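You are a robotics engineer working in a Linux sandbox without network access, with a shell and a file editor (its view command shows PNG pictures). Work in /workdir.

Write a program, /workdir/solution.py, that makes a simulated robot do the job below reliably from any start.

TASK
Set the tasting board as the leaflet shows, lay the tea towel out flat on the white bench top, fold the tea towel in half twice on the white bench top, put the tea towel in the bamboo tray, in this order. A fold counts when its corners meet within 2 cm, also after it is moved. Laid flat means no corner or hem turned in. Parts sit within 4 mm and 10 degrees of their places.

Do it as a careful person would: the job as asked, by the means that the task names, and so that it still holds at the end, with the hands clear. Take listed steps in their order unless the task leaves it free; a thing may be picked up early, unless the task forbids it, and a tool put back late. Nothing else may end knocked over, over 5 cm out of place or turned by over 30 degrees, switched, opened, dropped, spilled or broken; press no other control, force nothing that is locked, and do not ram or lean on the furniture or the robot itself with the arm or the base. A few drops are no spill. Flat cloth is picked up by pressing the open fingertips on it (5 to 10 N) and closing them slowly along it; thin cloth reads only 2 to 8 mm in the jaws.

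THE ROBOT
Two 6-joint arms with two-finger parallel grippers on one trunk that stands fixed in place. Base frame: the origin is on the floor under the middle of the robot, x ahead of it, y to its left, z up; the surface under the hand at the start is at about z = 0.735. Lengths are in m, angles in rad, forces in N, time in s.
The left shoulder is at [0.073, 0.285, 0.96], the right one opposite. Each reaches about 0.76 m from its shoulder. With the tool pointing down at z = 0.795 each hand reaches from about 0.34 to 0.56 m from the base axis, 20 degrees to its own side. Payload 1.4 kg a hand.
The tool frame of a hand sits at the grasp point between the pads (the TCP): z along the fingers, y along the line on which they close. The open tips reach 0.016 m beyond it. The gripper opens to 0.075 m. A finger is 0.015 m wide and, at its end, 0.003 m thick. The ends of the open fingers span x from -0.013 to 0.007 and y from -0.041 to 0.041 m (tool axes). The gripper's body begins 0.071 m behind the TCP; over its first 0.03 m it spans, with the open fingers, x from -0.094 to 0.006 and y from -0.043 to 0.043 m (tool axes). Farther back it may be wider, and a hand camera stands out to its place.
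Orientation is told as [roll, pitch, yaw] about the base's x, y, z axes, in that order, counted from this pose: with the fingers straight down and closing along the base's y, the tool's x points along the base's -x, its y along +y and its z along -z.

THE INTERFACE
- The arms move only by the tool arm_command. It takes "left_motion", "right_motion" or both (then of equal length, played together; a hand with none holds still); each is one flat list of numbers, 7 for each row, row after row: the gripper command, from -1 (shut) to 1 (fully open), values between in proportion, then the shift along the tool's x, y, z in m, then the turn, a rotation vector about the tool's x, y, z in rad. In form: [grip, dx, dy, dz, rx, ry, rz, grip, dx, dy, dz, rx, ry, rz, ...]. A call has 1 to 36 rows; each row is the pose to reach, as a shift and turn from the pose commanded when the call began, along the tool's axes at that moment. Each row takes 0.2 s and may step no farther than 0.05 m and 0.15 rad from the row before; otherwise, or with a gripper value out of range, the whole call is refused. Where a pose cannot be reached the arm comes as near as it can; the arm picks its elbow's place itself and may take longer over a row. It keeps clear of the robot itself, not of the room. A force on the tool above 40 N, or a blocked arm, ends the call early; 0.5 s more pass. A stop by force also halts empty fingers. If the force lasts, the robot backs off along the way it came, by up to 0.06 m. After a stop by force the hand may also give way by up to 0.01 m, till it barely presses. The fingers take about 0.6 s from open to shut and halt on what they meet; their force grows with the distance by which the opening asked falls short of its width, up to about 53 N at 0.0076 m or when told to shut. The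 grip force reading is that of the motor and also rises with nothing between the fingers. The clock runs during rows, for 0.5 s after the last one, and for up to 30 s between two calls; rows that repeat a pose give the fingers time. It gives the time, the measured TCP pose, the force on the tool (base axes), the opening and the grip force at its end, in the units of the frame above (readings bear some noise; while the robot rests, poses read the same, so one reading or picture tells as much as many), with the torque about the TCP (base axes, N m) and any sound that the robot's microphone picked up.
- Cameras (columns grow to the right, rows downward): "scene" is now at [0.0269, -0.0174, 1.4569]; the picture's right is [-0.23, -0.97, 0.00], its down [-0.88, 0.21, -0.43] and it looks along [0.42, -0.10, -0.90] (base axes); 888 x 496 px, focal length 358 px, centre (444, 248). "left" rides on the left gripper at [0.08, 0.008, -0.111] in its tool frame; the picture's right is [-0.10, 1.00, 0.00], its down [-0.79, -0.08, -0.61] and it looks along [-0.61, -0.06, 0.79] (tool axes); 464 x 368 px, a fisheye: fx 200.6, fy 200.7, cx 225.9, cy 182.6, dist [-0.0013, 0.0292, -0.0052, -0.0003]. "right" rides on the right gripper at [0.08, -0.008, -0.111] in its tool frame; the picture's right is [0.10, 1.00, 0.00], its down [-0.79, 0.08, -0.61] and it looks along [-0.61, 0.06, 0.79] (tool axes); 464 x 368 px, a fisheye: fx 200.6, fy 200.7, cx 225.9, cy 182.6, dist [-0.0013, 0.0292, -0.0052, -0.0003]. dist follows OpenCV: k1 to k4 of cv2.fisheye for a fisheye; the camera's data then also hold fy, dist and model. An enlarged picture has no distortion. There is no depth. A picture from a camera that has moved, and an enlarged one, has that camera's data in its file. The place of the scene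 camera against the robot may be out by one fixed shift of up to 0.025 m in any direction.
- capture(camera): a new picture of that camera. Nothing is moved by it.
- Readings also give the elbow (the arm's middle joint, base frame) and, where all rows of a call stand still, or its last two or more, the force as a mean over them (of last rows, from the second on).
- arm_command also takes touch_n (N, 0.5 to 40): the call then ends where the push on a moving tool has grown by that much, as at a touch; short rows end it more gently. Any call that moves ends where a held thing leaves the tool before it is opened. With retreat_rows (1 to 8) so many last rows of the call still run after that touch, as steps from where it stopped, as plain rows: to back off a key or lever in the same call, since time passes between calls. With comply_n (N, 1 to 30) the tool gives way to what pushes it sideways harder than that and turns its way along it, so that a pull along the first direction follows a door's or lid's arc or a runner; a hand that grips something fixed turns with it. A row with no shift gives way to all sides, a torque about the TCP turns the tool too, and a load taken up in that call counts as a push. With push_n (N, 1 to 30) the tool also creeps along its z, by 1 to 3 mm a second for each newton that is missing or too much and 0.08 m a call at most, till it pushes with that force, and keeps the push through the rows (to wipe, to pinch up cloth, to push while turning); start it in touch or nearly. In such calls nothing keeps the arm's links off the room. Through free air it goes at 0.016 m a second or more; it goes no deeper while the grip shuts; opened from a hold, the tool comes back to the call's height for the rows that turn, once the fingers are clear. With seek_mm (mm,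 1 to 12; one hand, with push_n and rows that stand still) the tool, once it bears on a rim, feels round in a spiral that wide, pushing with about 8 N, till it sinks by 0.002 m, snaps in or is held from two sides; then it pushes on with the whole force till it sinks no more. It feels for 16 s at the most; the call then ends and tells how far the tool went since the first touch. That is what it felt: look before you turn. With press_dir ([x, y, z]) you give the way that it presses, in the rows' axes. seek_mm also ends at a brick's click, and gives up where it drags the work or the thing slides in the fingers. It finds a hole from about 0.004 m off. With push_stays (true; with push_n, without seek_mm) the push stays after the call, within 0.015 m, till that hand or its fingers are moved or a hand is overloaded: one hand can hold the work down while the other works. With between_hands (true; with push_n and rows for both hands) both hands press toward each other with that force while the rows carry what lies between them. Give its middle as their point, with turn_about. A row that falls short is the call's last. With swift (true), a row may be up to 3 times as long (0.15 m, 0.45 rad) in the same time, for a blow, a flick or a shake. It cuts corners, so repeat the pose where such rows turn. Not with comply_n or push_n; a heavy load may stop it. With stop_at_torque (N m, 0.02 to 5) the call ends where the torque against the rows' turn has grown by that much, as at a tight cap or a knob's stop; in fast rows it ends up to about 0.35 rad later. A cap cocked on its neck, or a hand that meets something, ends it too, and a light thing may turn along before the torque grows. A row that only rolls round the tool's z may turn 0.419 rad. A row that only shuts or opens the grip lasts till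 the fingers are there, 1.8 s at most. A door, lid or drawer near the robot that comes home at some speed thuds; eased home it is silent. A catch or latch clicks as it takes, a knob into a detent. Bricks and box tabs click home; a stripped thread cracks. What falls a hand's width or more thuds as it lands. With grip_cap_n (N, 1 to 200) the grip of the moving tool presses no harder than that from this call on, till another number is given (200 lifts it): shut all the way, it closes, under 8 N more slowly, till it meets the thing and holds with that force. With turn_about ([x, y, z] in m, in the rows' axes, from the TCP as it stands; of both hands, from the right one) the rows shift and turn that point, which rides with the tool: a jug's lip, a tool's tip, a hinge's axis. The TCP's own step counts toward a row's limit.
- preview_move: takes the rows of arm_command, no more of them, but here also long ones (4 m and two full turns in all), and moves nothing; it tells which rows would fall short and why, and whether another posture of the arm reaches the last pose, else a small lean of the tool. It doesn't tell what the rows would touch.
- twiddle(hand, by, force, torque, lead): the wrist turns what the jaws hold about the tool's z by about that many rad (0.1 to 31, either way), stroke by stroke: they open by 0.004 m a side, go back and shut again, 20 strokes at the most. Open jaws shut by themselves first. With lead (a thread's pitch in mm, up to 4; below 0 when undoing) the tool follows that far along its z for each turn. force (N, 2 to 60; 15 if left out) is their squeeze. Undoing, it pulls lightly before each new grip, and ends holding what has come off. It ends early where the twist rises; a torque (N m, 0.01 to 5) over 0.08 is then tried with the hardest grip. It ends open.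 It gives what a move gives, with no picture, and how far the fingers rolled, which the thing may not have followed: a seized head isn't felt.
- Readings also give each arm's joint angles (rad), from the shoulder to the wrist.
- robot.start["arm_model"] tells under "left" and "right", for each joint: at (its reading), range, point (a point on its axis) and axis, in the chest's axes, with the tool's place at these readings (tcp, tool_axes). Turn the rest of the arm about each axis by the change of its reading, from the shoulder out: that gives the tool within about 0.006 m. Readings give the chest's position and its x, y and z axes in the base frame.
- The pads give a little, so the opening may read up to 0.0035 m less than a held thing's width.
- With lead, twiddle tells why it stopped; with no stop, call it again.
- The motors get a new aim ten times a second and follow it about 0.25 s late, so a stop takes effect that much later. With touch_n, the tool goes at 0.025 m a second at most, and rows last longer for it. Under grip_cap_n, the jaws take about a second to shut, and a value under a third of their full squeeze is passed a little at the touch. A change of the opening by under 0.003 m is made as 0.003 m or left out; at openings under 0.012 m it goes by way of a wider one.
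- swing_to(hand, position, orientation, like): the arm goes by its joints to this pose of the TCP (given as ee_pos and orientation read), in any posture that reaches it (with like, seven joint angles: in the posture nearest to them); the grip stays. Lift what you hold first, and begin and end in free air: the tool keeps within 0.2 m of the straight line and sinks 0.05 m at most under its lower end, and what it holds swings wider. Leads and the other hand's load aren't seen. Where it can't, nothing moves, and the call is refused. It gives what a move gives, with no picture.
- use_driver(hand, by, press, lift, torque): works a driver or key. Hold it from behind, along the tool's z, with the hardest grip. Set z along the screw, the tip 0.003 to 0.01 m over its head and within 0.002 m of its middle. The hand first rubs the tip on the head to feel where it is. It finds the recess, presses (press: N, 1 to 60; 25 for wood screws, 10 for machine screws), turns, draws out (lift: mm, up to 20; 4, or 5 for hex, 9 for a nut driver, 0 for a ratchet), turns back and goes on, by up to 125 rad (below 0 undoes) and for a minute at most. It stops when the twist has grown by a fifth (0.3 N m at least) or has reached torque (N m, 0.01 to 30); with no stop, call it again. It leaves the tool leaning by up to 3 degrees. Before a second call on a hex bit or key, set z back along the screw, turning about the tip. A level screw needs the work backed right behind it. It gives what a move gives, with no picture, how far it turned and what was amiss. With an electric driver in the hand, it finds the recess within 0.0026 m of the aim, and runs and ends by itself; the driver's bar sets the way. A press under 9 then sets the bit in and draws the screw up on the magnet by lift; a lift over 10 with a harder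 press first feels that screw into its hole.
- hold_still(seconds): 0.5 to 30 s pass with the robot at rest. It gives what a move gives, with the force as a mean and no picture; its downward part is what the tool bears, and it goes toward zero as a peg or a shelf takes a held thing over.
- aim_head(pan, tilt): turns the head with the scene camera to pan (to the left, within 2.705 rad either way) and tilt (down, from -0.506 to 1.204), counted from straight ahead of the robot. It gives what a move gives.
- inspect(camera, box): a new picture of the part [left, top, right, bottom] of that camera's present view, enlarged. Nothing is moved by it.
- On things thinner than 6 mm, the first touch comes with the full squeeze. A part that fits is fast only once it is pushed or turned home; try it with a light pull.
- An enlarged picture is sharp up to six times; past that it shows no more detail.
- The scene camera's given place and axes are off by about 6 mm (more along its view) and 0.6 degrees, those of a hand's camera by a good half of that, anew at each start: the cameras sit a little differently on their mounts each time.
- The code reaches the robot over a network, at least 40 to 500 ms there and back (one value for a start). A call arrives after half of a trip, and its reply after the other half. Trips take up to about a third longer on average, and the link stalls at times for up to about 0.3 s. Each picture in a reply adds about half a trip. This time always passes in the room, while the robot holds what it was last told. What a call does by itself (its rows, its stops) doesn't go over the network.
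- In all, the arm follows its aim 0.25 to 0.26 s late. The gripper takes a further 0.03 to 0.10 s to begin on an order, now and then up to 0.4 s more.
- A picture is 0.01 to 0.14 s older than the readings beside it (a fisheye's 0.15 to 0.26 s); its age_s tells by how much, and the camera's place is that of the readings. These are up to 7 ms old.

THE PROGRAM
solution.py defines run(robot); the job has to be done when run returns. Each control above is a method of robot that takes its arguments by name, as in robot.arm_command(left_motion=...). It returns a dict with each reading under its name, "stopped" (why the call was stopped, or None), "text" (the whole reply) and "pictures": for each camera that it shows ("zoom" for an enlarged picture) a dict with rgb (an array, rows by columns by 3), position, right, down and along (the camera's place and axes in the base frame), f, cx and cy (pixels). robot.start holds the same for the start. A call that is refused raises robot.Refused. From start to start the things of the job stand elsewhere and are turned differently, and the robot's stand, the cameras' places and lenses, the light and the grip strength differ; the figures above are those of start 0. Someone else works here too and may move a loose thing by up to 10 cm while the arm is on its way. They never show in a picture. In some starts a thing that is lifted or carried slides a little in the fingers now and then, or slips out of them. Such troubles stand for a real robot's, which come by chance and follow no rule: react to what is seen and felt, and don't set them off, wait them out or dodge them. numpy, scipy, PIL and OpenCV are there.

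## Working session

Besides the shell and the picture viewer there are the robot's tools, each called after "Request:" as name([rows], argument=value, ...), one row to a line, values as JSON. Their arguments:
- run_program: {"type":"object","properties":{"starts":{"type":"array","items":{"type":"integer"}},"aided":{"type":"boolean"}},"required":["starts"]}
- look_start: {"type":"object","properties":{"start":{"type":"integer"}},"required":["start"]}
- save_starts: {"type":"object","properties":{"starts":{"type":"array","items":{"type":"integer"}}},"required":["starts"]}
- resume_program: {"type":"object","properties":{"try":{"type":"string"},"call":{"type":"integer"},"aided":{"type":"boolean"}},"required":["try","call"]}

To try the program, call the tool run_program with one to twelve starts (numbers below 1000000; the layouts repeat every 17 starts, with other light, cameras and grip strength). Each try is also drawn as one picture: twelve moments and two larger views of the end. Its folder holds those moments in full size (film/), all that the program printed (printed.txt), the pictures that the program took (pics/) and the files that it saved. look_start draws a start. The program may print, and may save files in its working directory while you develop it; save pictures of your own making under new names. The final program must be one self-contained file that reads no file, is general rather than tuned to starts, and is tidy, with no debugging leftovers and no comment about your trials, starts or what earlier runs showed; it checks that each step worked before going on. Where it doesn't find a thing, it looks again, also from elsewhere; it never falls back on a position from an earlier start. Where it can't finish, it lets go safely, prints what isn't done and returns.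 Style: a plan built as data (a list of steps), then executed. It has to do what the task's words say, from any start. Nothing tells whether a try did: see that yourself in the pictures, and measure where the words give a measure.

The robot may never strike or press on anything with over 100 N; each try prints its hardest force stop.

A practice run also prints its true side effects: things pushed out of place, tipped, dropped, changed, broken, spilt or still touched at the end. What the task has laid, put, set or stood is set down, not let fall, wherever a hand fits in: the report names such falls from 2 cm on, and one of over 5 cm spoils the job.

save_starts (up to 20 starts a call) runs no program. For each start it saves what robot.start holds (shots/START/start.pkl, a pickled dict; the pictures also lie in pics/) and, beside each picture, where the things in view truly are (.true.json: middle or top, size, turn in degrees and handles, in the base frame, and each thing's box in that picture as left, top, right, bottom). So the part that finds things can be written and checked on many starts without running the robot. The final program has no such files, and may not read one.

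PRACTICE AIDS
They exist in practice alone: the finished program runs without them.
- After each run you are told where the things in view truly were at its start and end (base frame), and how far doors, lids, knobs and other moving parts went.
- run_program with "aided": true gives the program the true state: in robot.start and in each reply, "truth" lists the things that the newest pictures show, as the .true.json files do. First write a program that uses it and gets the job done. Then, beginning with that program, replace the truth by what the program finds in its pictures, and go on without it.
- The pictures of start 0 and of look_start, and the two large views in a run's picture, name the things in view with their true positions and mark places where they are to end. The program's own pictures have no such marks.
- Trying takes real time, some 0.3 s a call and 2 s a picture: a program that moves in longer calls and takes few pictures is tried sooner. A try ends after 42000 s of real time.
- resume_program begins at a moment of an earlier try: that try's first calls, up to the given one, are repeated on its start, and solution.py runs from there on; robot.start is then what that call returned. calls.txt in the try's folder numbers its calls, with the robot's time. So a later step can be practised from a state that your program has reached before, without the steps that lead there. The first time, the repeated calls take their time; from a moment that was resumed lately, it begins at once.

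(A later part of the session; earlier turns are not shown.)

Request:
run_program(starts=[172,192], aided=true)

```text
start 172: the program ran to its end; ended at 274 s after 236 calls; force stops 0; side effects: none; picture: runs/061_start172/film.png
truly, at the start (base frame, m): tasting board middle [0.577, -0.36, 0.743], turned -93.0 degrees; clay teapot middle [0.409, -0.286, 0.759], turned -109.0 degrees; teapot lid middle [0.44, -0.147, 0.748], turned -139.0 degrees; tasting cup middle [0.323, -0.537, 0.752], turned 159.0 degrees; tasting cup middle [0.362, -0.068, 0.752], turned 98.0 degrees; tasting cup middle [0.331, -0.423, 0.752], turned 111.0 degrees; tea towel middle [0.494, 0.007, 0.749], its own corners [[0.49, 0.129, 0.736], [0.442, 0.027, 0.736], [0.551, -0.079, 0.736], [0.539, 0.075, 0.736]], 31% lying open; white bench top top [0.62, -0.01, 0.735], turned -90.0 degrees; bamboo tray top [0.46, 0.325, 0.739], turned -90.0 degrees; bamboo tray middle [0.46, 0.325, 0.746], turned -90.0 degrees; dosing cup middle [0.47, -0.85, 0.754], turned -90.0 degrees; dosing cup middle [0.54, -0.86, 0.754], turned -90.0 degrees
truly, at the end (base frame, m): tasting board middle [0.576, -0.36, 0.743], turned -93.0 degrees; clay teapot middle [0.613, -0.363, 0.769], turned -94.0 degrees; teapot lid middle [0.614, -0.362, 0.799], turned -162.0 degrees; tasting cup middle [0.323, -0.537, 0.752], turned 159.0 degrees; tasting cup middle [0.362, -0.068, 0.752], turned 98.0 degrees; tasting cup middle [0.541, -0.292, 0.762], turned -132.0 degrees; tea towel middle [0.494, 0.007, 0.749], its own corners [[0.49, 0.129, 0.736], [0.442, 0.027, 0.736], [0.551, -0.079, 0.736], [0.539, 0.075, 0.736]], 31% lying open; white bench top top [0.62, -0.01, 0.735], turned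 -90.0 degrees; bamboo tray top [0.46, 0.325, 0.739], turned -90.0 degrees; leaflet middle [0.798, -0.333, 0.868], turned -97.0 degrees
put the teapot in its place: the hand's camera doesn't show the board or the tray clearly
real 359 clock 273.0 calls 236

start 192: the program ran to its end; ended at 240 s after 262 calls; force stops 0; side effects: none; picture: runs/061_start192/film.png
truly, at the start (base frame, m): tasting board middle [0.454, -0.219, 0.743], turned -92.0 degrees; clay teapot middle [0.318, -0.077, 0.759], turned 92.0 degrees; teapot lid middle [0.326, -0.301, 0.748], turned -109.0 degrees; tasting cup middle [0.21, -0.14, 0.752], turned -38.0 degrees; tasting cup middle [0.381, -0.417, 0.752], turned 83.0 degrees; tasting cup middle [0.228, -0.303, 0.752], turned -11.0 degrees; tea towel middle [0.467, 0.081, 0.751], its own corners [[0.465, 0.196, 0.736], [0.42, 0.104, 0.736], [0.512, -0.022, 0.736], [0.537, 0.136, 0.736]], 30% lying open; white bench top top [0.52, 0.09, 0.735], turned -90.0 degrees; bamboo tray top [0.36, 0.425, 0.739], turned -90.0 degrees; bamboo tray middle [0.36, 0.425, 0.746], turned -90.0 degrees; dosing cup middle [0.37, -0.75, 0.754], turned -90.0 degrees; dosing cup middle [0.44, -0.76, 0.754], turned -90.0 degrees; dosing cup middle [0.365, -0.82, 0.754], turned -90.0 degrees
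truly, at the end (base frame, m): tasting board middle [0.454, -0.219, 0.743], turned -92.0 degrees; clay teapot middle [0.488, -0.222, 0.769], turned -91.0 degrees; teapot lid middle [0.49, -0.22, 0.799], turned -101.0 degrees; tasting cup middle [0.417, -0.15, 0.762], turned -20.0 degrees; tasting cup middle [0.413, -0.217, 0.762], turned -148.0 degrees; tasting cup middle [0.412, -0.283, 0.762], turned -93.0 degrees; tea towel middle [0.467, 0.081, 0.751], its own corners [[0.465, 0.196, 0.736], [0.42, 0.104, 0.736], [0.512, -0.022, 0.736], [0.537, 0.136, 0.736]], 30% lying open; white bench top top [0.52, 0.09, 0.735], turned -90.0 degrees; bamboo tray top [0.36, 0.425, 0.739], turned -90.0 degrees; leaflet middle [0.699, -0.237, 0.868], turned -90.0 degrees; bamboo tray middle [0.36, 0.425, 0.746], turned -90.0 degrees
real 334 clock 239.5 calls 262
```

Request:
run_program(starts=[221,222,223,224,225,226,227,228,229,232,235,236], aided=true)

```text
start 221: the program ran to its end; ended at 2356 s after 1493 calls; force stops 0; side effects: none; picture: runs/062_start221/film.png
truly, at the start (base frame, m): tasting board middle [0.426, -0.411, 0.743], turned -80.0 degrees; clay teapot middle [0.303, -0.228, 0.759], turned -94.0 degrees; teapot lid middle [0.256, -0.652, 0.748], turned 47.0 degrees; tasting cup middle [0.224, -0.519, 0.752], turned -142.0 degrees; tasting cup middle [0.268, -0.352, 0.752], turned -75.0 degrees; tasting cup middle [0.375, -0.607, 0.752], turned 158.0 degrees; tea towel middle [0.457, -0.099, 0.75], its own corners [[0.465, 0.023, 0.736], [0.414, -0.08, 0.736], [0.498, -0.199, 0.736], [0.527, -0.047, 0.736]], 32% lying open; white bench top top [0.52, -0.11, 0.735], turned -90.0 degrees; bamboo tray top [0.36, 0.225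, 0.739], turned -90.0 degrees; bamboo tray middle [0.36, 0.225, 0.746], turned -90.0 degrees; dosing cup middle [0.37, -0.95, 0.754], turned -90.0 degrees
truly, at the end (base frame, m): tasting board middle [0.426, -0.411, 0.743], turned -80.0 degrees; clay teapot middle [0.462, -0.405, 0.769], turned -80.0 degrees; teapot lid middle [0.463, -0.405, 0.799], turned 87.0 degrees; tasting cup middle [0.387, -0.416, 0.762], turned 148.0 degrees; tasting cup middle [0.375, -0.352, 0.762], turned -84.0 degrees; tasting cup middle [0.398, -0.482, 0.762], turned 177.0 degrees; tea towel middle [0.5, -0.045, 0.741], its own corners [[0.398, -0.17, 0.744], [0.459, -0.149, 0.742], [0.477, 0.086, 0.742], [0.442, 0.08, 0.736]], 52% lying open; white bench top top [0.52, -0.11, 0.735], turned -90.0 degrees; bamboo tray top [0.36, 0.225, 0.739], turned -90.0 degrees
spread  1.0 [1 1 3 2] L4 t1079
fold_on  0.51 [4 8] L4 t1305
fold_ag  0.26 [ 8 11 13] L4 t1783
check_t  0.27 [ 8  8 11] L4 t1992
spread  0.97 [1 1 1 9] L7 t3698
fold_on  0.51 [5 8] L7 t3880
fold_ag  0.25 [15 15 19] L7 t4307
check_t  0.25 [14 15 16] L7 t4486
time up in lay the towel out flat 14
real 8512 clock 2354.8 calls 1463

start 222: the program ran to its end; ended at 3073 s after 2232 calls; force stops 2, the hardest at 46 N; side effects: towel tray was pushed out of place; picture: runs/062_start222/film.png
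truly, at the start (base frame, m): tasting board middle [0.475, -0.365, 0.743], turned -85.0 degrees; clay teapot middle [0.29, -0.153, 0.759], turned 73.0 degrees; teapot lid middle [0.228, -0.459, 0.748], turned -110.0 degrees; tasting cup middle [0.267, -0.269, 0.752], turned -103.0 degrees; tasting cup middle [0.339, -0.586, 0.752], turned 37.0 degrees; tasting cup middle [0.316, -0.412, 0.752], turned 160.0 degrees; tea towel middle [0.433, -0.137, 0.75], its own corners [[0.47, -0.029, 0.736], [0.407, -0.106, 0.736], [0.47, -0.221, 0.736], [0.481, -0.086, 0.736]], 33% lying open; white bench top top [0.52, -0.11, 0.735], turned -90.0 degrees; bamboo tray top [0.36, 0.225, 0.739], turned -90.0 degrees; bamboo tray middle [0.36, 0.225, 0.746], turned -90.0 degrees
truly, at the end (base frame, m): tasting board middle [0.476, -0.364, 0.743], turned -85.0 degrees; clay teapot middle [0.512, -0.362, 0.769], turned -85.0 degrees; teapot lid middle [0.513, -0.361, 0.799], turned -35.0 degrees; tasting cup middle [0.435, -0.368, 0.762], turned 101.0 degrees; tasting cup middle [0.442, -0.434, 0.762], turned 50.0 degrees; tasting cup middle [0.43, -0.301, 0.762], turned -166.0 degrees; tea towel middle [0.409, -0.052, 0.738], its own corners [[0.474, -0.202, 0.741], [0.456, 0.07, 0.747], [0.279, 0.094, 0.736], [0.282, -0.188, 0.746]], 78% lying open; white bench top top [0.52, -0.11, 0.735], turned -90.0 degrees; bamboo tray top [0.357, 0.277, 0.739], turned -99.0 degrees
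spread  0.94 [7 1 1 2] L4 t1352
fold_on  0.51 [14 38] L4 t1619
spread  0.97 [ 1 12  9  1] L7 t2894
fold_on  0.5 [ 3 68] L7 t3124
time up in lay the towel out flat 31
real 8547 clock 3071.2 calls 2181

start 223: the program ran to its end; ended at 2838 s after 1794 calls; force stops 2, the hardest at 50 N; side effects: none; picture: runs/062_start223/film.png
truly, at the start (base frame, m): tasting board middle [0.577, -0.36, 0.743], turned -93.0 degrees; clay teapot middle [0.409, -0.286, 0.759], turned -109.0 degrees; teapot lid middle [0.44, -0.147, 0.748], turned -139.0 degrees; tasting cup middle [0.323, -0.537, 0.752], turned 159.0 degrees; tasting cup middle [0.362, -0.068, 0.752], turned 98.0 degrees; tasting cup middle [0.331, -0.423, 0.752], turned 111.0 degrees; tea towel middle [0.494, 0.007, 0.749], its own corners [[0.49, 0.129, 0.736], [0.442, 0.027, 0.736], [0.551, -0.079, 0.736], [0.539, 0.075, 0.736]], 31% lying open; white bench top top [0.62, -0.01, 0.735], turned -90.0 degrees; bamboo tray top [0.46, 0.325, 0.739], turned -90.0 degrees; bamboo tray middle [0.46, 0.325, 0.746], turned -90.0 degrees
truly, at the end (base frame, m): tasting board middle [0.577, -0.36, 0.743], turned -93.0 degrees; clay teapot middle [0.614, -0.365, 0.769], turned -97.0 degrees; teapot lid middle [0.612, -0.363, 0.799], turned -162.0 degrees; tasting cup middle [0.537, -0.358, 0.762], turned 85.0 degrees; tasting cup middle [0.531, -0.425, 0.762], turned -57.0 degrees; tasting cup middle [0.539, -0.291, 0.762], turned -128.0 degrees; tea towel middle [0.455, -0.008, 0.738], its own corners [[0.352, -0.136, 0.737], [0.36, -0.131, 0.736], [0.618, -0.001, 0.737], [0.611, -0.007, 0.737]], 52% lying open; white bench top top [0.62, -0.01, 0.735], turned -90.0 degrees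; bamboo tray top [0.46, 0.325, 0.739], turned -90.0 degrees
spread  0.98 [4 3 1 9] L15 t4013
fold_on  0.5 [7 8] L15 t4267
fold_ag  0.31 [69 82 87] L15 t6037
turn the towel to the tray: the corners of the folded towel don't meet
spread  0.97 [1 1 1 1] L7 t8036
fold_on  0.52 [ 9 10] L7 t8314
time up in fold the towel in half again 7
real 8520 clock 2836.3 calls 1711

start 224: the program ran to its end; ended at 3024 s after 1871 calls; force stops 4, the hardest at 68 N; side effects: none; picture: runs/062_start224/film.png
truly, at the start (base frame, m): tasting board middle [0.556, -0.256, 0.743], turned -97.0 degrees; clay teapot middle [0.399, -0.103, 0.759], turned -90.0 degrees; teapot lid middle [0.383, -0.39, 0.748], turned -79.0 degrees; tasting cup middle [0.397, -0.281, 0.752], turned -70.0 degrees; tasting cup middle [0.313, -0.231, 0.752], turned -104.0 degrees; tasting cup middle [0.338, -0.504, 0.752], turned 117.0 degrees; tea towel middle [0.555, 0.071, 0.749], its own corners [[0.573, 0.199, 0.736], [0.509, 0.095, 0.736], [0.577, -0.025, 0.736], [0.617, 0.094, 0.736]], 35% lying open; white bench top top [0.62, 0.04, 0.735], turned -90.0 degrees; bamboo tray top [0.46, 0.375, 0.739], turned -90.0 degrees; bamboo tray middle [0.46, 0.375, 0.746], turned -90.0 degrees
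truly, at the end (base frame, m): tasting board middle [0.556, -0.256, 0.743], turned -97.0 degrees; clay teapot middle [0.593, -0.261, 0.769], turned -92.0 degrees; teapot lid middle [0.594, -0.259, 0.799], turned -55.0 degrees; tasting cup middle [0.525, -0.185, 0.762], turned 3.0 degrees; tasting cup middle [0.516, -0.253, 0.762], turned -21.0 degrees; tasting cup middle [0.509, -0.318, 0.762], turned 111.0 degrees; tea towel middle [0.491, 0.033, 0.738], its own corners [[0.624, 0.18, 0.738], [0.625, -0.107, 0.736], [0.364, -0.122, 0.736], [0.35, 0.168, 0.745]], 93% lying open; white bench top top [0.62, 0.04, 0.735], turned -90.0 degrees; bamboo tray top [0.479, 0.392, 0.739], turned -86.0 degrees
spread  0.93 [ 3  1  1 10] L20 t6288
fold the towel in half: the fingers didn't catch the towel
fold the towel in half: the towel doesn't lie flat
fold_on FAILED 0.93 [268 274] L20 t6528
spread  0.94 [ 3  1  1 10] L9 t8171
fold the towel in half: the fingers didn't catch the towel
fold the towel in half: the towel doesn't lie flat
fold_on FAILED 0.93 [261 274] L9 t8367
real 8367 clock 3021.6 calls 1807

start 225: the program ran to its end; ended at 2229 s after 1354 calls; force stops 1, the hardest at 43 N; side effects: none; picture: runs/062_start225/film.png
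truly, at the start (base frame, m): tasting board middle [0.51, -0.305, 0.743], turned -103.0 degrees; clay teapot middle [0.367, -0.268, 0.759], turned -95.0 degrees; teapot lid middle [0.352, -0.449, 0.748], turned -165.0 degrees; tasting cup middle [0.278, -0.165, 0.752], turned 171.0 degrees; tasting cup middle [0.276, -0.255, 0.752], turned -40.0 degrees; tasting cup middle [0.267, -0.462, 0.752], turned -27.0 degrees; tea towel middle [0.461, -0.006, 0.75], its own corners [[0.495, 0.115, 0.736], [0.422, 0.025, 0.736], [0.474, -0.104, 0.736], [0.529, 0.009, 0.736]], 31% lying open; white bench top top [0.57, -0.01, 0.735], turned -90.0 degrees; bamboo tray top [0.41, 0.325, 0.739], turned -90.0 degrees; bamboo tray middle [0.41, 0.325, 0.746], turned -90.0 degrees
truly, at the end (base frame, m): tasting board middle [0.51, -0.305, 0.743], turned -103.0 degrees; clay teapot middle [0.546, -0.314, 0.769], turned -103.0 degrees; teapot lid middle [0.547, -0.312, 0.799], turned -37.0 degrees; tasting cup middle [0.472, -0.295, 0.762], turned -122.0 degrees; tasting cup middle [0.487, -0.231, 0.762], turned -42.0 degrees; tasting cup middle [0.457, -0.36, 0.762], turned -38.0 degrees; tea towel middle [0.306, 0.002, 0.746], its own corners [[0.335, -0.036, 0.738], [0.336, -0.104, 0.743], [0.384, 0.125, 0.736], [0.351, 0.018, 0.74]], 29% lying open; white bench top top [0.57, -0.01, 0.735], turned -90.0 degrees; bamboo tray top [0.41, 0.325, 0.739], turned -90.0 degrees
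spread  0.95 [8 6 7 6] L8 t2702
fold_on  0.51 [11 19] L8 t2898
fold_ag  0.25 [12 13 14] L8 t3391
check_t  0.27 [12 14 16] L8 t3591
time up in lay the towel out flat 13
real 8587 clock 2227.1 calls 1321

start 226: the program ran to its end; ended at 2479 s after 1658 calls; force stops 5, the hardest at 48 N; side effects: none; picture: runs/062_start226/film.png
truly, at the start (base frame, m): tasting board middle [0.454, -0.219, 0.743], turned -92.0 degrees; clay teapot middle [0.318, -0.077, 0.759], turned 92.0 degrees; teapot lid middle [0.326, -0.301, 0.748], turned -109.0 degrees; tasting cup middle [0.21, -0.14, 0.752], turned -38.0 degrees; tasting cup middle [0.381, -0.417, 0.752], turned 83.0 degrees; tasting cup middle [0.228, -0.303, 0.752], turned -11.0 degrees; tea towel middle [0.467, 0.081, 0.751], its own corners [[0.465, 0.196, 0.736], [0.42, 0.104, 0.736], [0.512, -0.022, 0.736], [0.537, 0.136, 0.736]], 30% lying open; white bench top top [0.52, 0.09, 0.735], turned -90.0 degrees; bamboo tray top [0.36, 0.425, 0.739], turned -90.0 degrees; bamboo tray middle [0.36, 0.425, 0.746], turned -90.0 degrees; dosing cup middle [0.37, -0.75, 0.754], turned -90.0 degrees; dosing cup middle [0.44, -0.76, 0.754], turned -90.0 degrees
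truly, at the end (base frame, m): tasting board middle [0.454, -0.219, 0.743], turned -92.0 degrees; clay teapot middle [0.491, -0.221, 0.769], turned -91.0 degrees; teapot lid middle [0.492, -0.22, 0.799], turned -100.0 degrees; tasting cup middle [0.417, -0.15, 0.762], turned -19.0 degrees; tasting cup middle [0.414, -0.218, 0.762], turned -148.0 degrees; tasting cup middle [0.412, -0.284, 0.762], turned -62.0 degrees; tea towel middle [0.361, 0.168, 0.738], its own corners [[0.416, 0.308, 0.749], [0.438, 0.035, 0.746], [0.237, 0.017, 0.75], [0.217, 0.301, 0.742]], 81% lying open; white bench top top [0.52, 0.09, 0.735], turned -90.0 degrees; bamboo tray top [0.363, 0.426, 0.739], turned -90.0 degrees; dosing cup middle [0.37, -0.75, 0.754], turned -90.0 degrees; dosing cup middle [0.365, -0.82, 0.754], turned -90.0 degrees; dosing cup middle [0.44, -0.76, 0.754], turned -90.0 degrees; bamboo tray middle [0.363, 0.426, 0.746], turned -90.0 degrees; dosing cup middle [0.51, -0.76, 0.754], turned -90.0 degrees
spread FAILED 0.81 [14 11 15  7] L28 t6937
spread FAILED 0.81 [14 11 15  7] L0 t6961
spread FAILED 0.81 [14 11 15  7] L0 t6986
spread FAILED 0.81 [14 11 15  7] L0 t7009
real 7009 clock 2412.5 calls 1476

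start 227: the program ran to its end; ended at 2309 s after 1478 calls; force stops 0; side effects: none; picture: runs/062_start227/film.png
truly, at the start (base frame, m): tasting board middle [0.563, -0.323, 0.743], turned -97.0 degrees; clay teapot middle [0.423, -0.266, 0.759], turned -94.0 degrees; teapot lid middle [0.359, -0.389, 0.748], turned -101.0 degrees; tasting cup middle [0.399, -0.083, 0.752], turned -21.0 degrees; tasting cup middle [0.474, -0.497, 0.752], turned 151.0 degrees; tasting cup middle [0.323, -0.502, 0.752], turned -160.0 degrees; tea towel middle [0.54, -0.087, 0.751], its own corners [[0.554, 0.031, 0.736], [0.495, -0.063, 0.736], [0.579, -0.19, 0.736], [0.593, -0.04, 0.736]], 31% lying open; white bench top top [0.62, -0.06, 0.735], turned -90.0 degrees; bamboo tray top [0.46, 0.275, 0.739], turned -90.0 degrees; bamboo tray middle [0.46, 0.275, 0.746], turned -90.0 degrees; dosing cup middle [0.47, -0.9, 0.754], turned -90.0 degrees
truly, at the end (base frame, m): tasting board middle [0.563, -0.323, 0.743], turned -97.0 degrees; clay teapot middle [0.599, -0.33, 0.769], turned -97.0 degrees; teapot lid middle [0.6, -0.327, 0.799], turned -86.0 degrees; tasting cup middle [0.53, -0.253, 0.762], turned -7.0 degrees; tasting cup middle [0.524, -0.318, 0.762], turned 4.0 degrees; tasting cup middle [0.515, -0.384, 0.762], turned -166.0 degrees; tea towel middle [0.465, -0.074, 0.738], its own corners [[0.592, 0.087, 0.741], [0.313, 0.048, 0.74], [0.352, -0.241, 0.739], [0.609, -0.199, 0.748]], 92% lying open; white bench top top [0.62, -0.06, 0.735], turned -90.0 degrees; bamboo tray top [0.46, 0.275, 0.739], turned -90.0 degrees; bamboo tray middle [0.46, 0.275, 0.746], turned -90.0 degrees; leaflet middle [0.784, -0.361, 0.868],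 turned -88.0 degrees
spread  0.98 [ 6 10  4  2] L4 t1523
fold_on  0.51 [9 9] L4 t1713
fold_ag  0.24 [31 44 48] L4 t2235
check the towel in the tray: the corners of the folded towel don't meet
check_t FAILED 0.33 [ 82 102 112] L4 t2496
spread  0.92 [ 5  5  6 13] L18 t7220
fold the towel in half: the fingers didn't catch the towel
fold the towel in half: the fingers didn't catch the towel
fold the towel in half: the fingers didn't catch the towel
fold_on FAILED 0.92 [261 282] L18 t7719
real 7719 clock 2309.1 calls 1424

start 228: the program ran to its end; ended at 2144 s after 1851 calls; force stops 0; side effects: none; picture: runs/062_start228/film.png
truly, at the start (base frame, m): tasting board middle [0.464, -0.47, 0.743], turned -76.0 degrees; clay teapot middle [0.354, -0.272, 0.759], turned -110.0 degrees; teapot lid middle [0.306, -0.45, 0.748], turned 131.0 degrees; tasting cup middle [0.225, -0.311, 0.752], turned 73.0 degrees; tasting cup middle [0.226, -0.413, 0.752], turned -117.0 degrees; tasting cup middle [0.227, -0.514, 0.752], turned -15.0 degrees; tea towel middle [0.388, -0.131, 0.75], its own corners [[0.363, -0.009, 0.736], [0.356, -0.121, 0.736], [0.439, -0.196, 0.736], [0.44, -0.088, 0.736]], 33% lying open; white bench top top [0.52, -0.06, 0.735], turned -90.0 degrees; bamboo tray top [0.36, 0.275, 0.739], turned -90.0 degrees; bamboo tray middle [0.36, 0.275, 0.746], turned -90.0 degrees
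truly, at the end (base frame, m): tasting board middle [0.464, -0.47, 0.743], turned -76.0 degrees; clay teapot middle [0.499, -0.463, 0.769], turned -76.0 degrees; teapot lid middle [0.5, -0.462, 0.799], turned 85.0 degrees; tasting cup middle [0.441, -0.544, 0.762], turned -27.0 degrees; tasting cup middle [0.408, -0.415, 0.762], turned -162.0 degrees; tasting cup middle [0.424, -0.48, 0.762], turned -71.0 degrees; tea towel middle [0.364, -0.048, 0.744], its own corners [[0.481, -0.079, 0.74], [0.24, 0.009, 0.749], [0.272, -0.044, 0.736], [0.417, -0.089, 0.736]], 28% lying open; white bench top top [0.52, -0.06, 0.735], turned -90.0 degrees; bamboo tray top [0.36, 0.275, 0.739], turned -90.0 degrees
put the cup 3 in its place: the hand's camera doesn't show the cup clearly
time up in lay the towel out flat 3
real 10321 clock 2142.1 calls 1847

start 229: the program ran to its end; ended at 2744 s after 1833 calls; force stops 1, the hardest at 41 N; side effects: none; picture: runs/062_start229/film.png
truly, at the start (base frame, m): tasting board middle [0.62, 0.11, 0.743], turned -58.0 degrees; clay teapot middle [0.519, -0.022, 0.759], turned 124.0 degrees; teapot lid middle [0.42, 0.125, 0.748], turned -44.0 degrees; tasting cup middle [0.316, 0.131, 0.752], turned -54.0 degrees; tasting cup middle [0.521, -0.156, 0.752], turned -31.0 degrees; tasting cup middle [0.638, -0.141, 0.752], turned 149.0 degrees; tea towel middle [0.447, 0.288, 0.749], its own corners [[0.36, 0.384, 0.736], [0.408, 0.284, 0.736], [0.549, 0.249, 0.736], [0.493, 0.379, 0.736]], 32% lying open; white bench top top [0.445, 0.361, 0.735], turned -45.0 degrees; bamboo tray middle [0.095, 0.484, 0.746], turned -45.0 degrees
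truly, at the end (base frame, m): tasting board middle [0.619, 0.111, 0.743], turned -57.0 degrees; clay teapot middle [0.651, 0.13, 0.769], turned -62.0 degrees; teapot lid middle [0.65, 0.131, 0.799], turned -18.0 degrees; tasting cup middle [0.55, 0.146, 0.762], turned 76.0 degrees; tasting cup middle [0.62, 0.033, 0.762], turned 18.0 degrees; tasting cup middle [0.586, 0.089, 0.762], turned -146.0 degrees; tea towel middle [0.461, 0.242, 0.741], its own corners [[0.415, 0.113, 0.74], [0.37, 0.142, 0.736], [0.405, 0.408, 0.743], [0.501, 0.357, 0.758]], 55% lying open; white bench top top [0.445, 0.361, 0.735], turned -45.0 degrees; bamboo tray middle [0.095, 0.484, 0.746], turned -45.0 degrees
put the teapot in its place: the teapot doesn't go into its place
put the lid in its place: the hand's camera doesn't show the lid clearly
put the cup 3 in its place: the hand's camera doesn't show the board or the tray clearly
time up in lay the towel out flat 26
real 8737 clock 2742.1 calls 1794

start 232: the program ran to its end; ended at 2562 s after 1516 calls; force stops 0; side effects: none; picture: runs/062_start232/film.png
truly, at the start (base frame, m): tasting board middle [0.561, -0.282, 0.743], turned 75.0 degrees; clay teapot middle [0.396, -0.295, 0.759], turned -88.0 degrees; teapot lid middle [0.477, -0.469, 0.748], turned -117.0 degrees; tasting cup middle [0.311, -0.306, 0.752], turned 6.0 degrees; tasting cup middle [0.36, -0.142, 0.752], turned 50.0 degrees; tasting cup middle [0.314, -0.404, 0.752], turned 152.0 degrees; tea towel middle [0.496, 0.007, 0.751], its own corners [[0.495, 0.127, 0.736], [0.472, 0.019, 0.736], [0.547, -0.096, 0.736], [0.538, 0.072, 0.736]], 30% lying open; white bench top top [0.62, -0.01, 0.735], turned -90.0 degrees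; bamboo tray top [0.46, 0.325, 0.739], turned -90.0 degrees; bamboo tray middle [0.46, 0.325, 0.746], turned -90.0 degrees
truly, at the end (base frame, m): tasting board middle [0.561, -0.282, 0.743], turned 75.0 degrees; clay teapot middle [0.526, -0.272, 0.769], turned 75.0 degrees; teapot lid middle [0.526, -0.273, 0.799], turned -52.0 degrees; tasting cup middle [0.619, -0.228, 0.762], turned 124.0 degrees; tasting cup middle [0.6, -0.293, 0.762], turned 43.0 degrees; tasting cup middle [0.582, -0.358, 0.762], turned -173.0 degrees; tea towel middle [0.458, 0.043, 0.738], its own corners [[0.58, 0.193, 0.739], [0.337, 0.138, 0.743], [0.325, -0.075, 0.736], [0.588, -0.075, 0.745]], 90% lying open; white bench top top [0.62, -0.01, 0.735], turned -90.0 degrees; bamboo tray top [0.46, 0.325, 0.739], turned -90.0 degrees
put the cup 3 in its place: the hand's camera doesn't show the board or the tray clearly
spread  0.96 [6 1 5 2] L5 t1993
fold_on  0.5 [6 9] L5 t2233
fold_ag  0.29 [33 39 52] L5 t2845
check_t  0.29 [38 46 59] L5 t3042
time up in lay the towel out flat 16
real 8526 clock 2559.4 calls 1472

start 235: the program did not end by itself; ended at 2850 s after 2971 calls; force stops 0; side effects: none; picture: runs/062_start235/film.png
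truly, at the start (base frame, m): tasting board middle [0.514, -0.411, 0.743], turned -87.0 degrees; clay teapot middle [0.366, -0.133, 0.759], turned 106.0 degrees; teapot lid middle [0.382, -0.469, 0.748], turned -164.0 degrees; tasting cup middle [0.366, -0.242, 0.752], turned -98.0 degrees; tasting cup middle [0.279, -0.293, 0.752], turned 46.0 degrees; tasting cup middle [0.383, -0.358, 0.752], turned 170.0 degrees; tea towel middle [0.512, -0.002, 0.751], its own corners [[0.503, 0.116, 0.736], [0.467, 0.011, 0.736], [0.57, -0.088, 0.736], [0.57, 0.045, 0.736]], 29% lying open; white bench top top [0.57, -0.01, 0.735], turned -90.0 degrees; bamboo tray top [0.41, 0.325, 0.739], turned -90.0 degrees; bamboo tray middle [0.41, 0.325, 0.746], turned -90.0 degrees
truly, at the end (base frame, m): tasting board middle [0.514, -0.411, 0.743], turned -87.0 degrees; clay teapot middle [0.549, -0.409, 0.769], turned -88.0 degrees; teapot lid middle [0.549, -0.409, 0.799], turned -42.0 degrees; tasting cup middle [0.474, -0.413, 0.762], turned 125.0 degrees; tasting cup middle [0.478, -0.478, 0.762], turned 8.0 degrees; tasting cup middle [0.471, -0.346, 0.762], turned -158.0 degrees; tea towel middle [0.421, -0.009, 0.739], its own corners [[0.57, 0.129, 0.741], [0.324, 0.107, 0.737], [0.347, -0.123, 0.74], [0.548, -0.164, 0.736]], 88% lying open; white bench top top [0.57, -0.01, 0.735], turned -90.0 degrees; bamboo tray top [0.41, 0.325, 0.739], turned -90.0 degrees
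spread FAILED 0.88 [6 2 5 1] L8 t3319
spread FAILED 0.88 [6 2 5 1] L0 t4327

start 236: the program ran to its end; ended at 2479 s after 1488 calls; force stops 0; side effects: none; picture: runs/062_start236/film.png
truly, at the start (base frame, m): tasting board middle [0.502, -0.309, 0.743], turned -81.0 degrees; clay teapot middle [0.351, -0.274, 0.759], turned -94.0 degrees; teapot lid middle [0.484, -0.516, 0.748], turned 110.0 degrees; tasting cup middle [0.357, -0.09, 0.752], turned 56.0 degrees; tasting cup middle [0.262, -0.293, 0.752], turned -41.0 degrees; tasting cup middle [0.343, -0.388, 0.752], turned -80.0 degrees; tea towel middle [0.411, 0.036, 0.751], its own corners [[0.429, 0.148, 0.737], [0.376, 0.063, 0.736], [0.457, -0.059, 0.736], [0.489, 0.076, 0.742]], 25% lying open; white bench top top [0.57, -0.01, 0.735], turned -90.0 degrees; bamboo tray top [0.41, 0.325, 0.739], turned -90.0 degrees; bamboo tray middle [0.41, 0.325, 0.746], turned -90.0 degrees
truly, at the end (base frame, m): tasting board middle [0.502, -0.309, 0.743], turned -81.0 degrees; clay teapot middle [0.537, -0.304, 0.769], turned -81.0 degrees; teapot lid middle [0.538, -0.304, 0.799], turned 118.0 degrees; tasting cup middle [0.473, -0.38, 0.762], turned -26.0 degrees; tasting cup middle [0.462, -0.315, 0.762], turned 168.0 degrees; tasting cup middle [0.452, -0.249, 0.762], turned -42.0 degrees; tea towel middle [0.449, 0.025, 0.738], its own corners [[0.571, -0.128, 0.749], [0.299, -0.094, 0.736], [0.341, 0.187, 0.739], [0.586, 0.157, 0.736]], 91% lying open; white bench top top [0.57, -0.01, 0.735], turned -90.0 degrees; bamboo tray top [0.41, 0.325, 0.739], turned -90.0 degrees
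spread  0.97 [4 1 7 3] L3 t1362
fold_on  0.5 [10 11] L3 t1666
fold_ag  0.26 [ 9 10 11] L3 t2135
check_t  0.27 [ 8  9 11] L3 t2324
spread  0.94 [13  1  2 17] L17 t6229
fold the towel in half: the fingers didn't catch the towel
fold the towel in half: the fingers didn't catch the towel
fold the towel in half: the towel doesn't lie flat
fold_on FAILED 0.91 [259 273] L17 t6607
spread  0.94 [13  1  6  1] L2 t7449
fold the towel in half: the fingers didn't catch the towel
fold the towel in half: the fingers didn't catch the towel
fold the towel in half: the towel doesn't lie flat
fold_on FAILED 0.91 [247 274] L2 t7779
real 7778 clock 2477.1 calls 1463
```

```bash
ls -ld --time-style=full-iso /workdir/runs/06[12]*/printed.txt | awk '{print $7,$9}'
```

```text
08:22:42.936229013 /workdir/runs/061_start172/printed.txt
08:22:17.412860914 /workdir/runs/061_start192/printed.txt
10:45:38.569395635 /workdir/runs/062_start221/printed.txt
10:46:10.605396805 /workdir/runs/062_start222/printed.txt
10:45:41.425395739 /workdir/runs/062_start223/printed.txt
10:43:12.305390289 /workdir/runs/062_start224/printed.txt
10:46:52.625398341 /workdir/runs/062_start225/printed.txt
10:21:00.505341613 /workdir/runs/062_start226/printed.txt
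10:33:06.265368138 /workdir/runs/062_start227/printed.txt
11:16:28.497463248 /workdir/runs/062_start228/printed.txt
10:50:02.245405272 /workdir/runs/062_start229/printed.txt
10:46:36.409397749 /workdir/runs/062_start232/printed.txt
09:35:45.169242369 /workdir/runs/062_start235/printed.txt
10:34:13.181370584 /workdir/runs/062_start236/printed.txt
```

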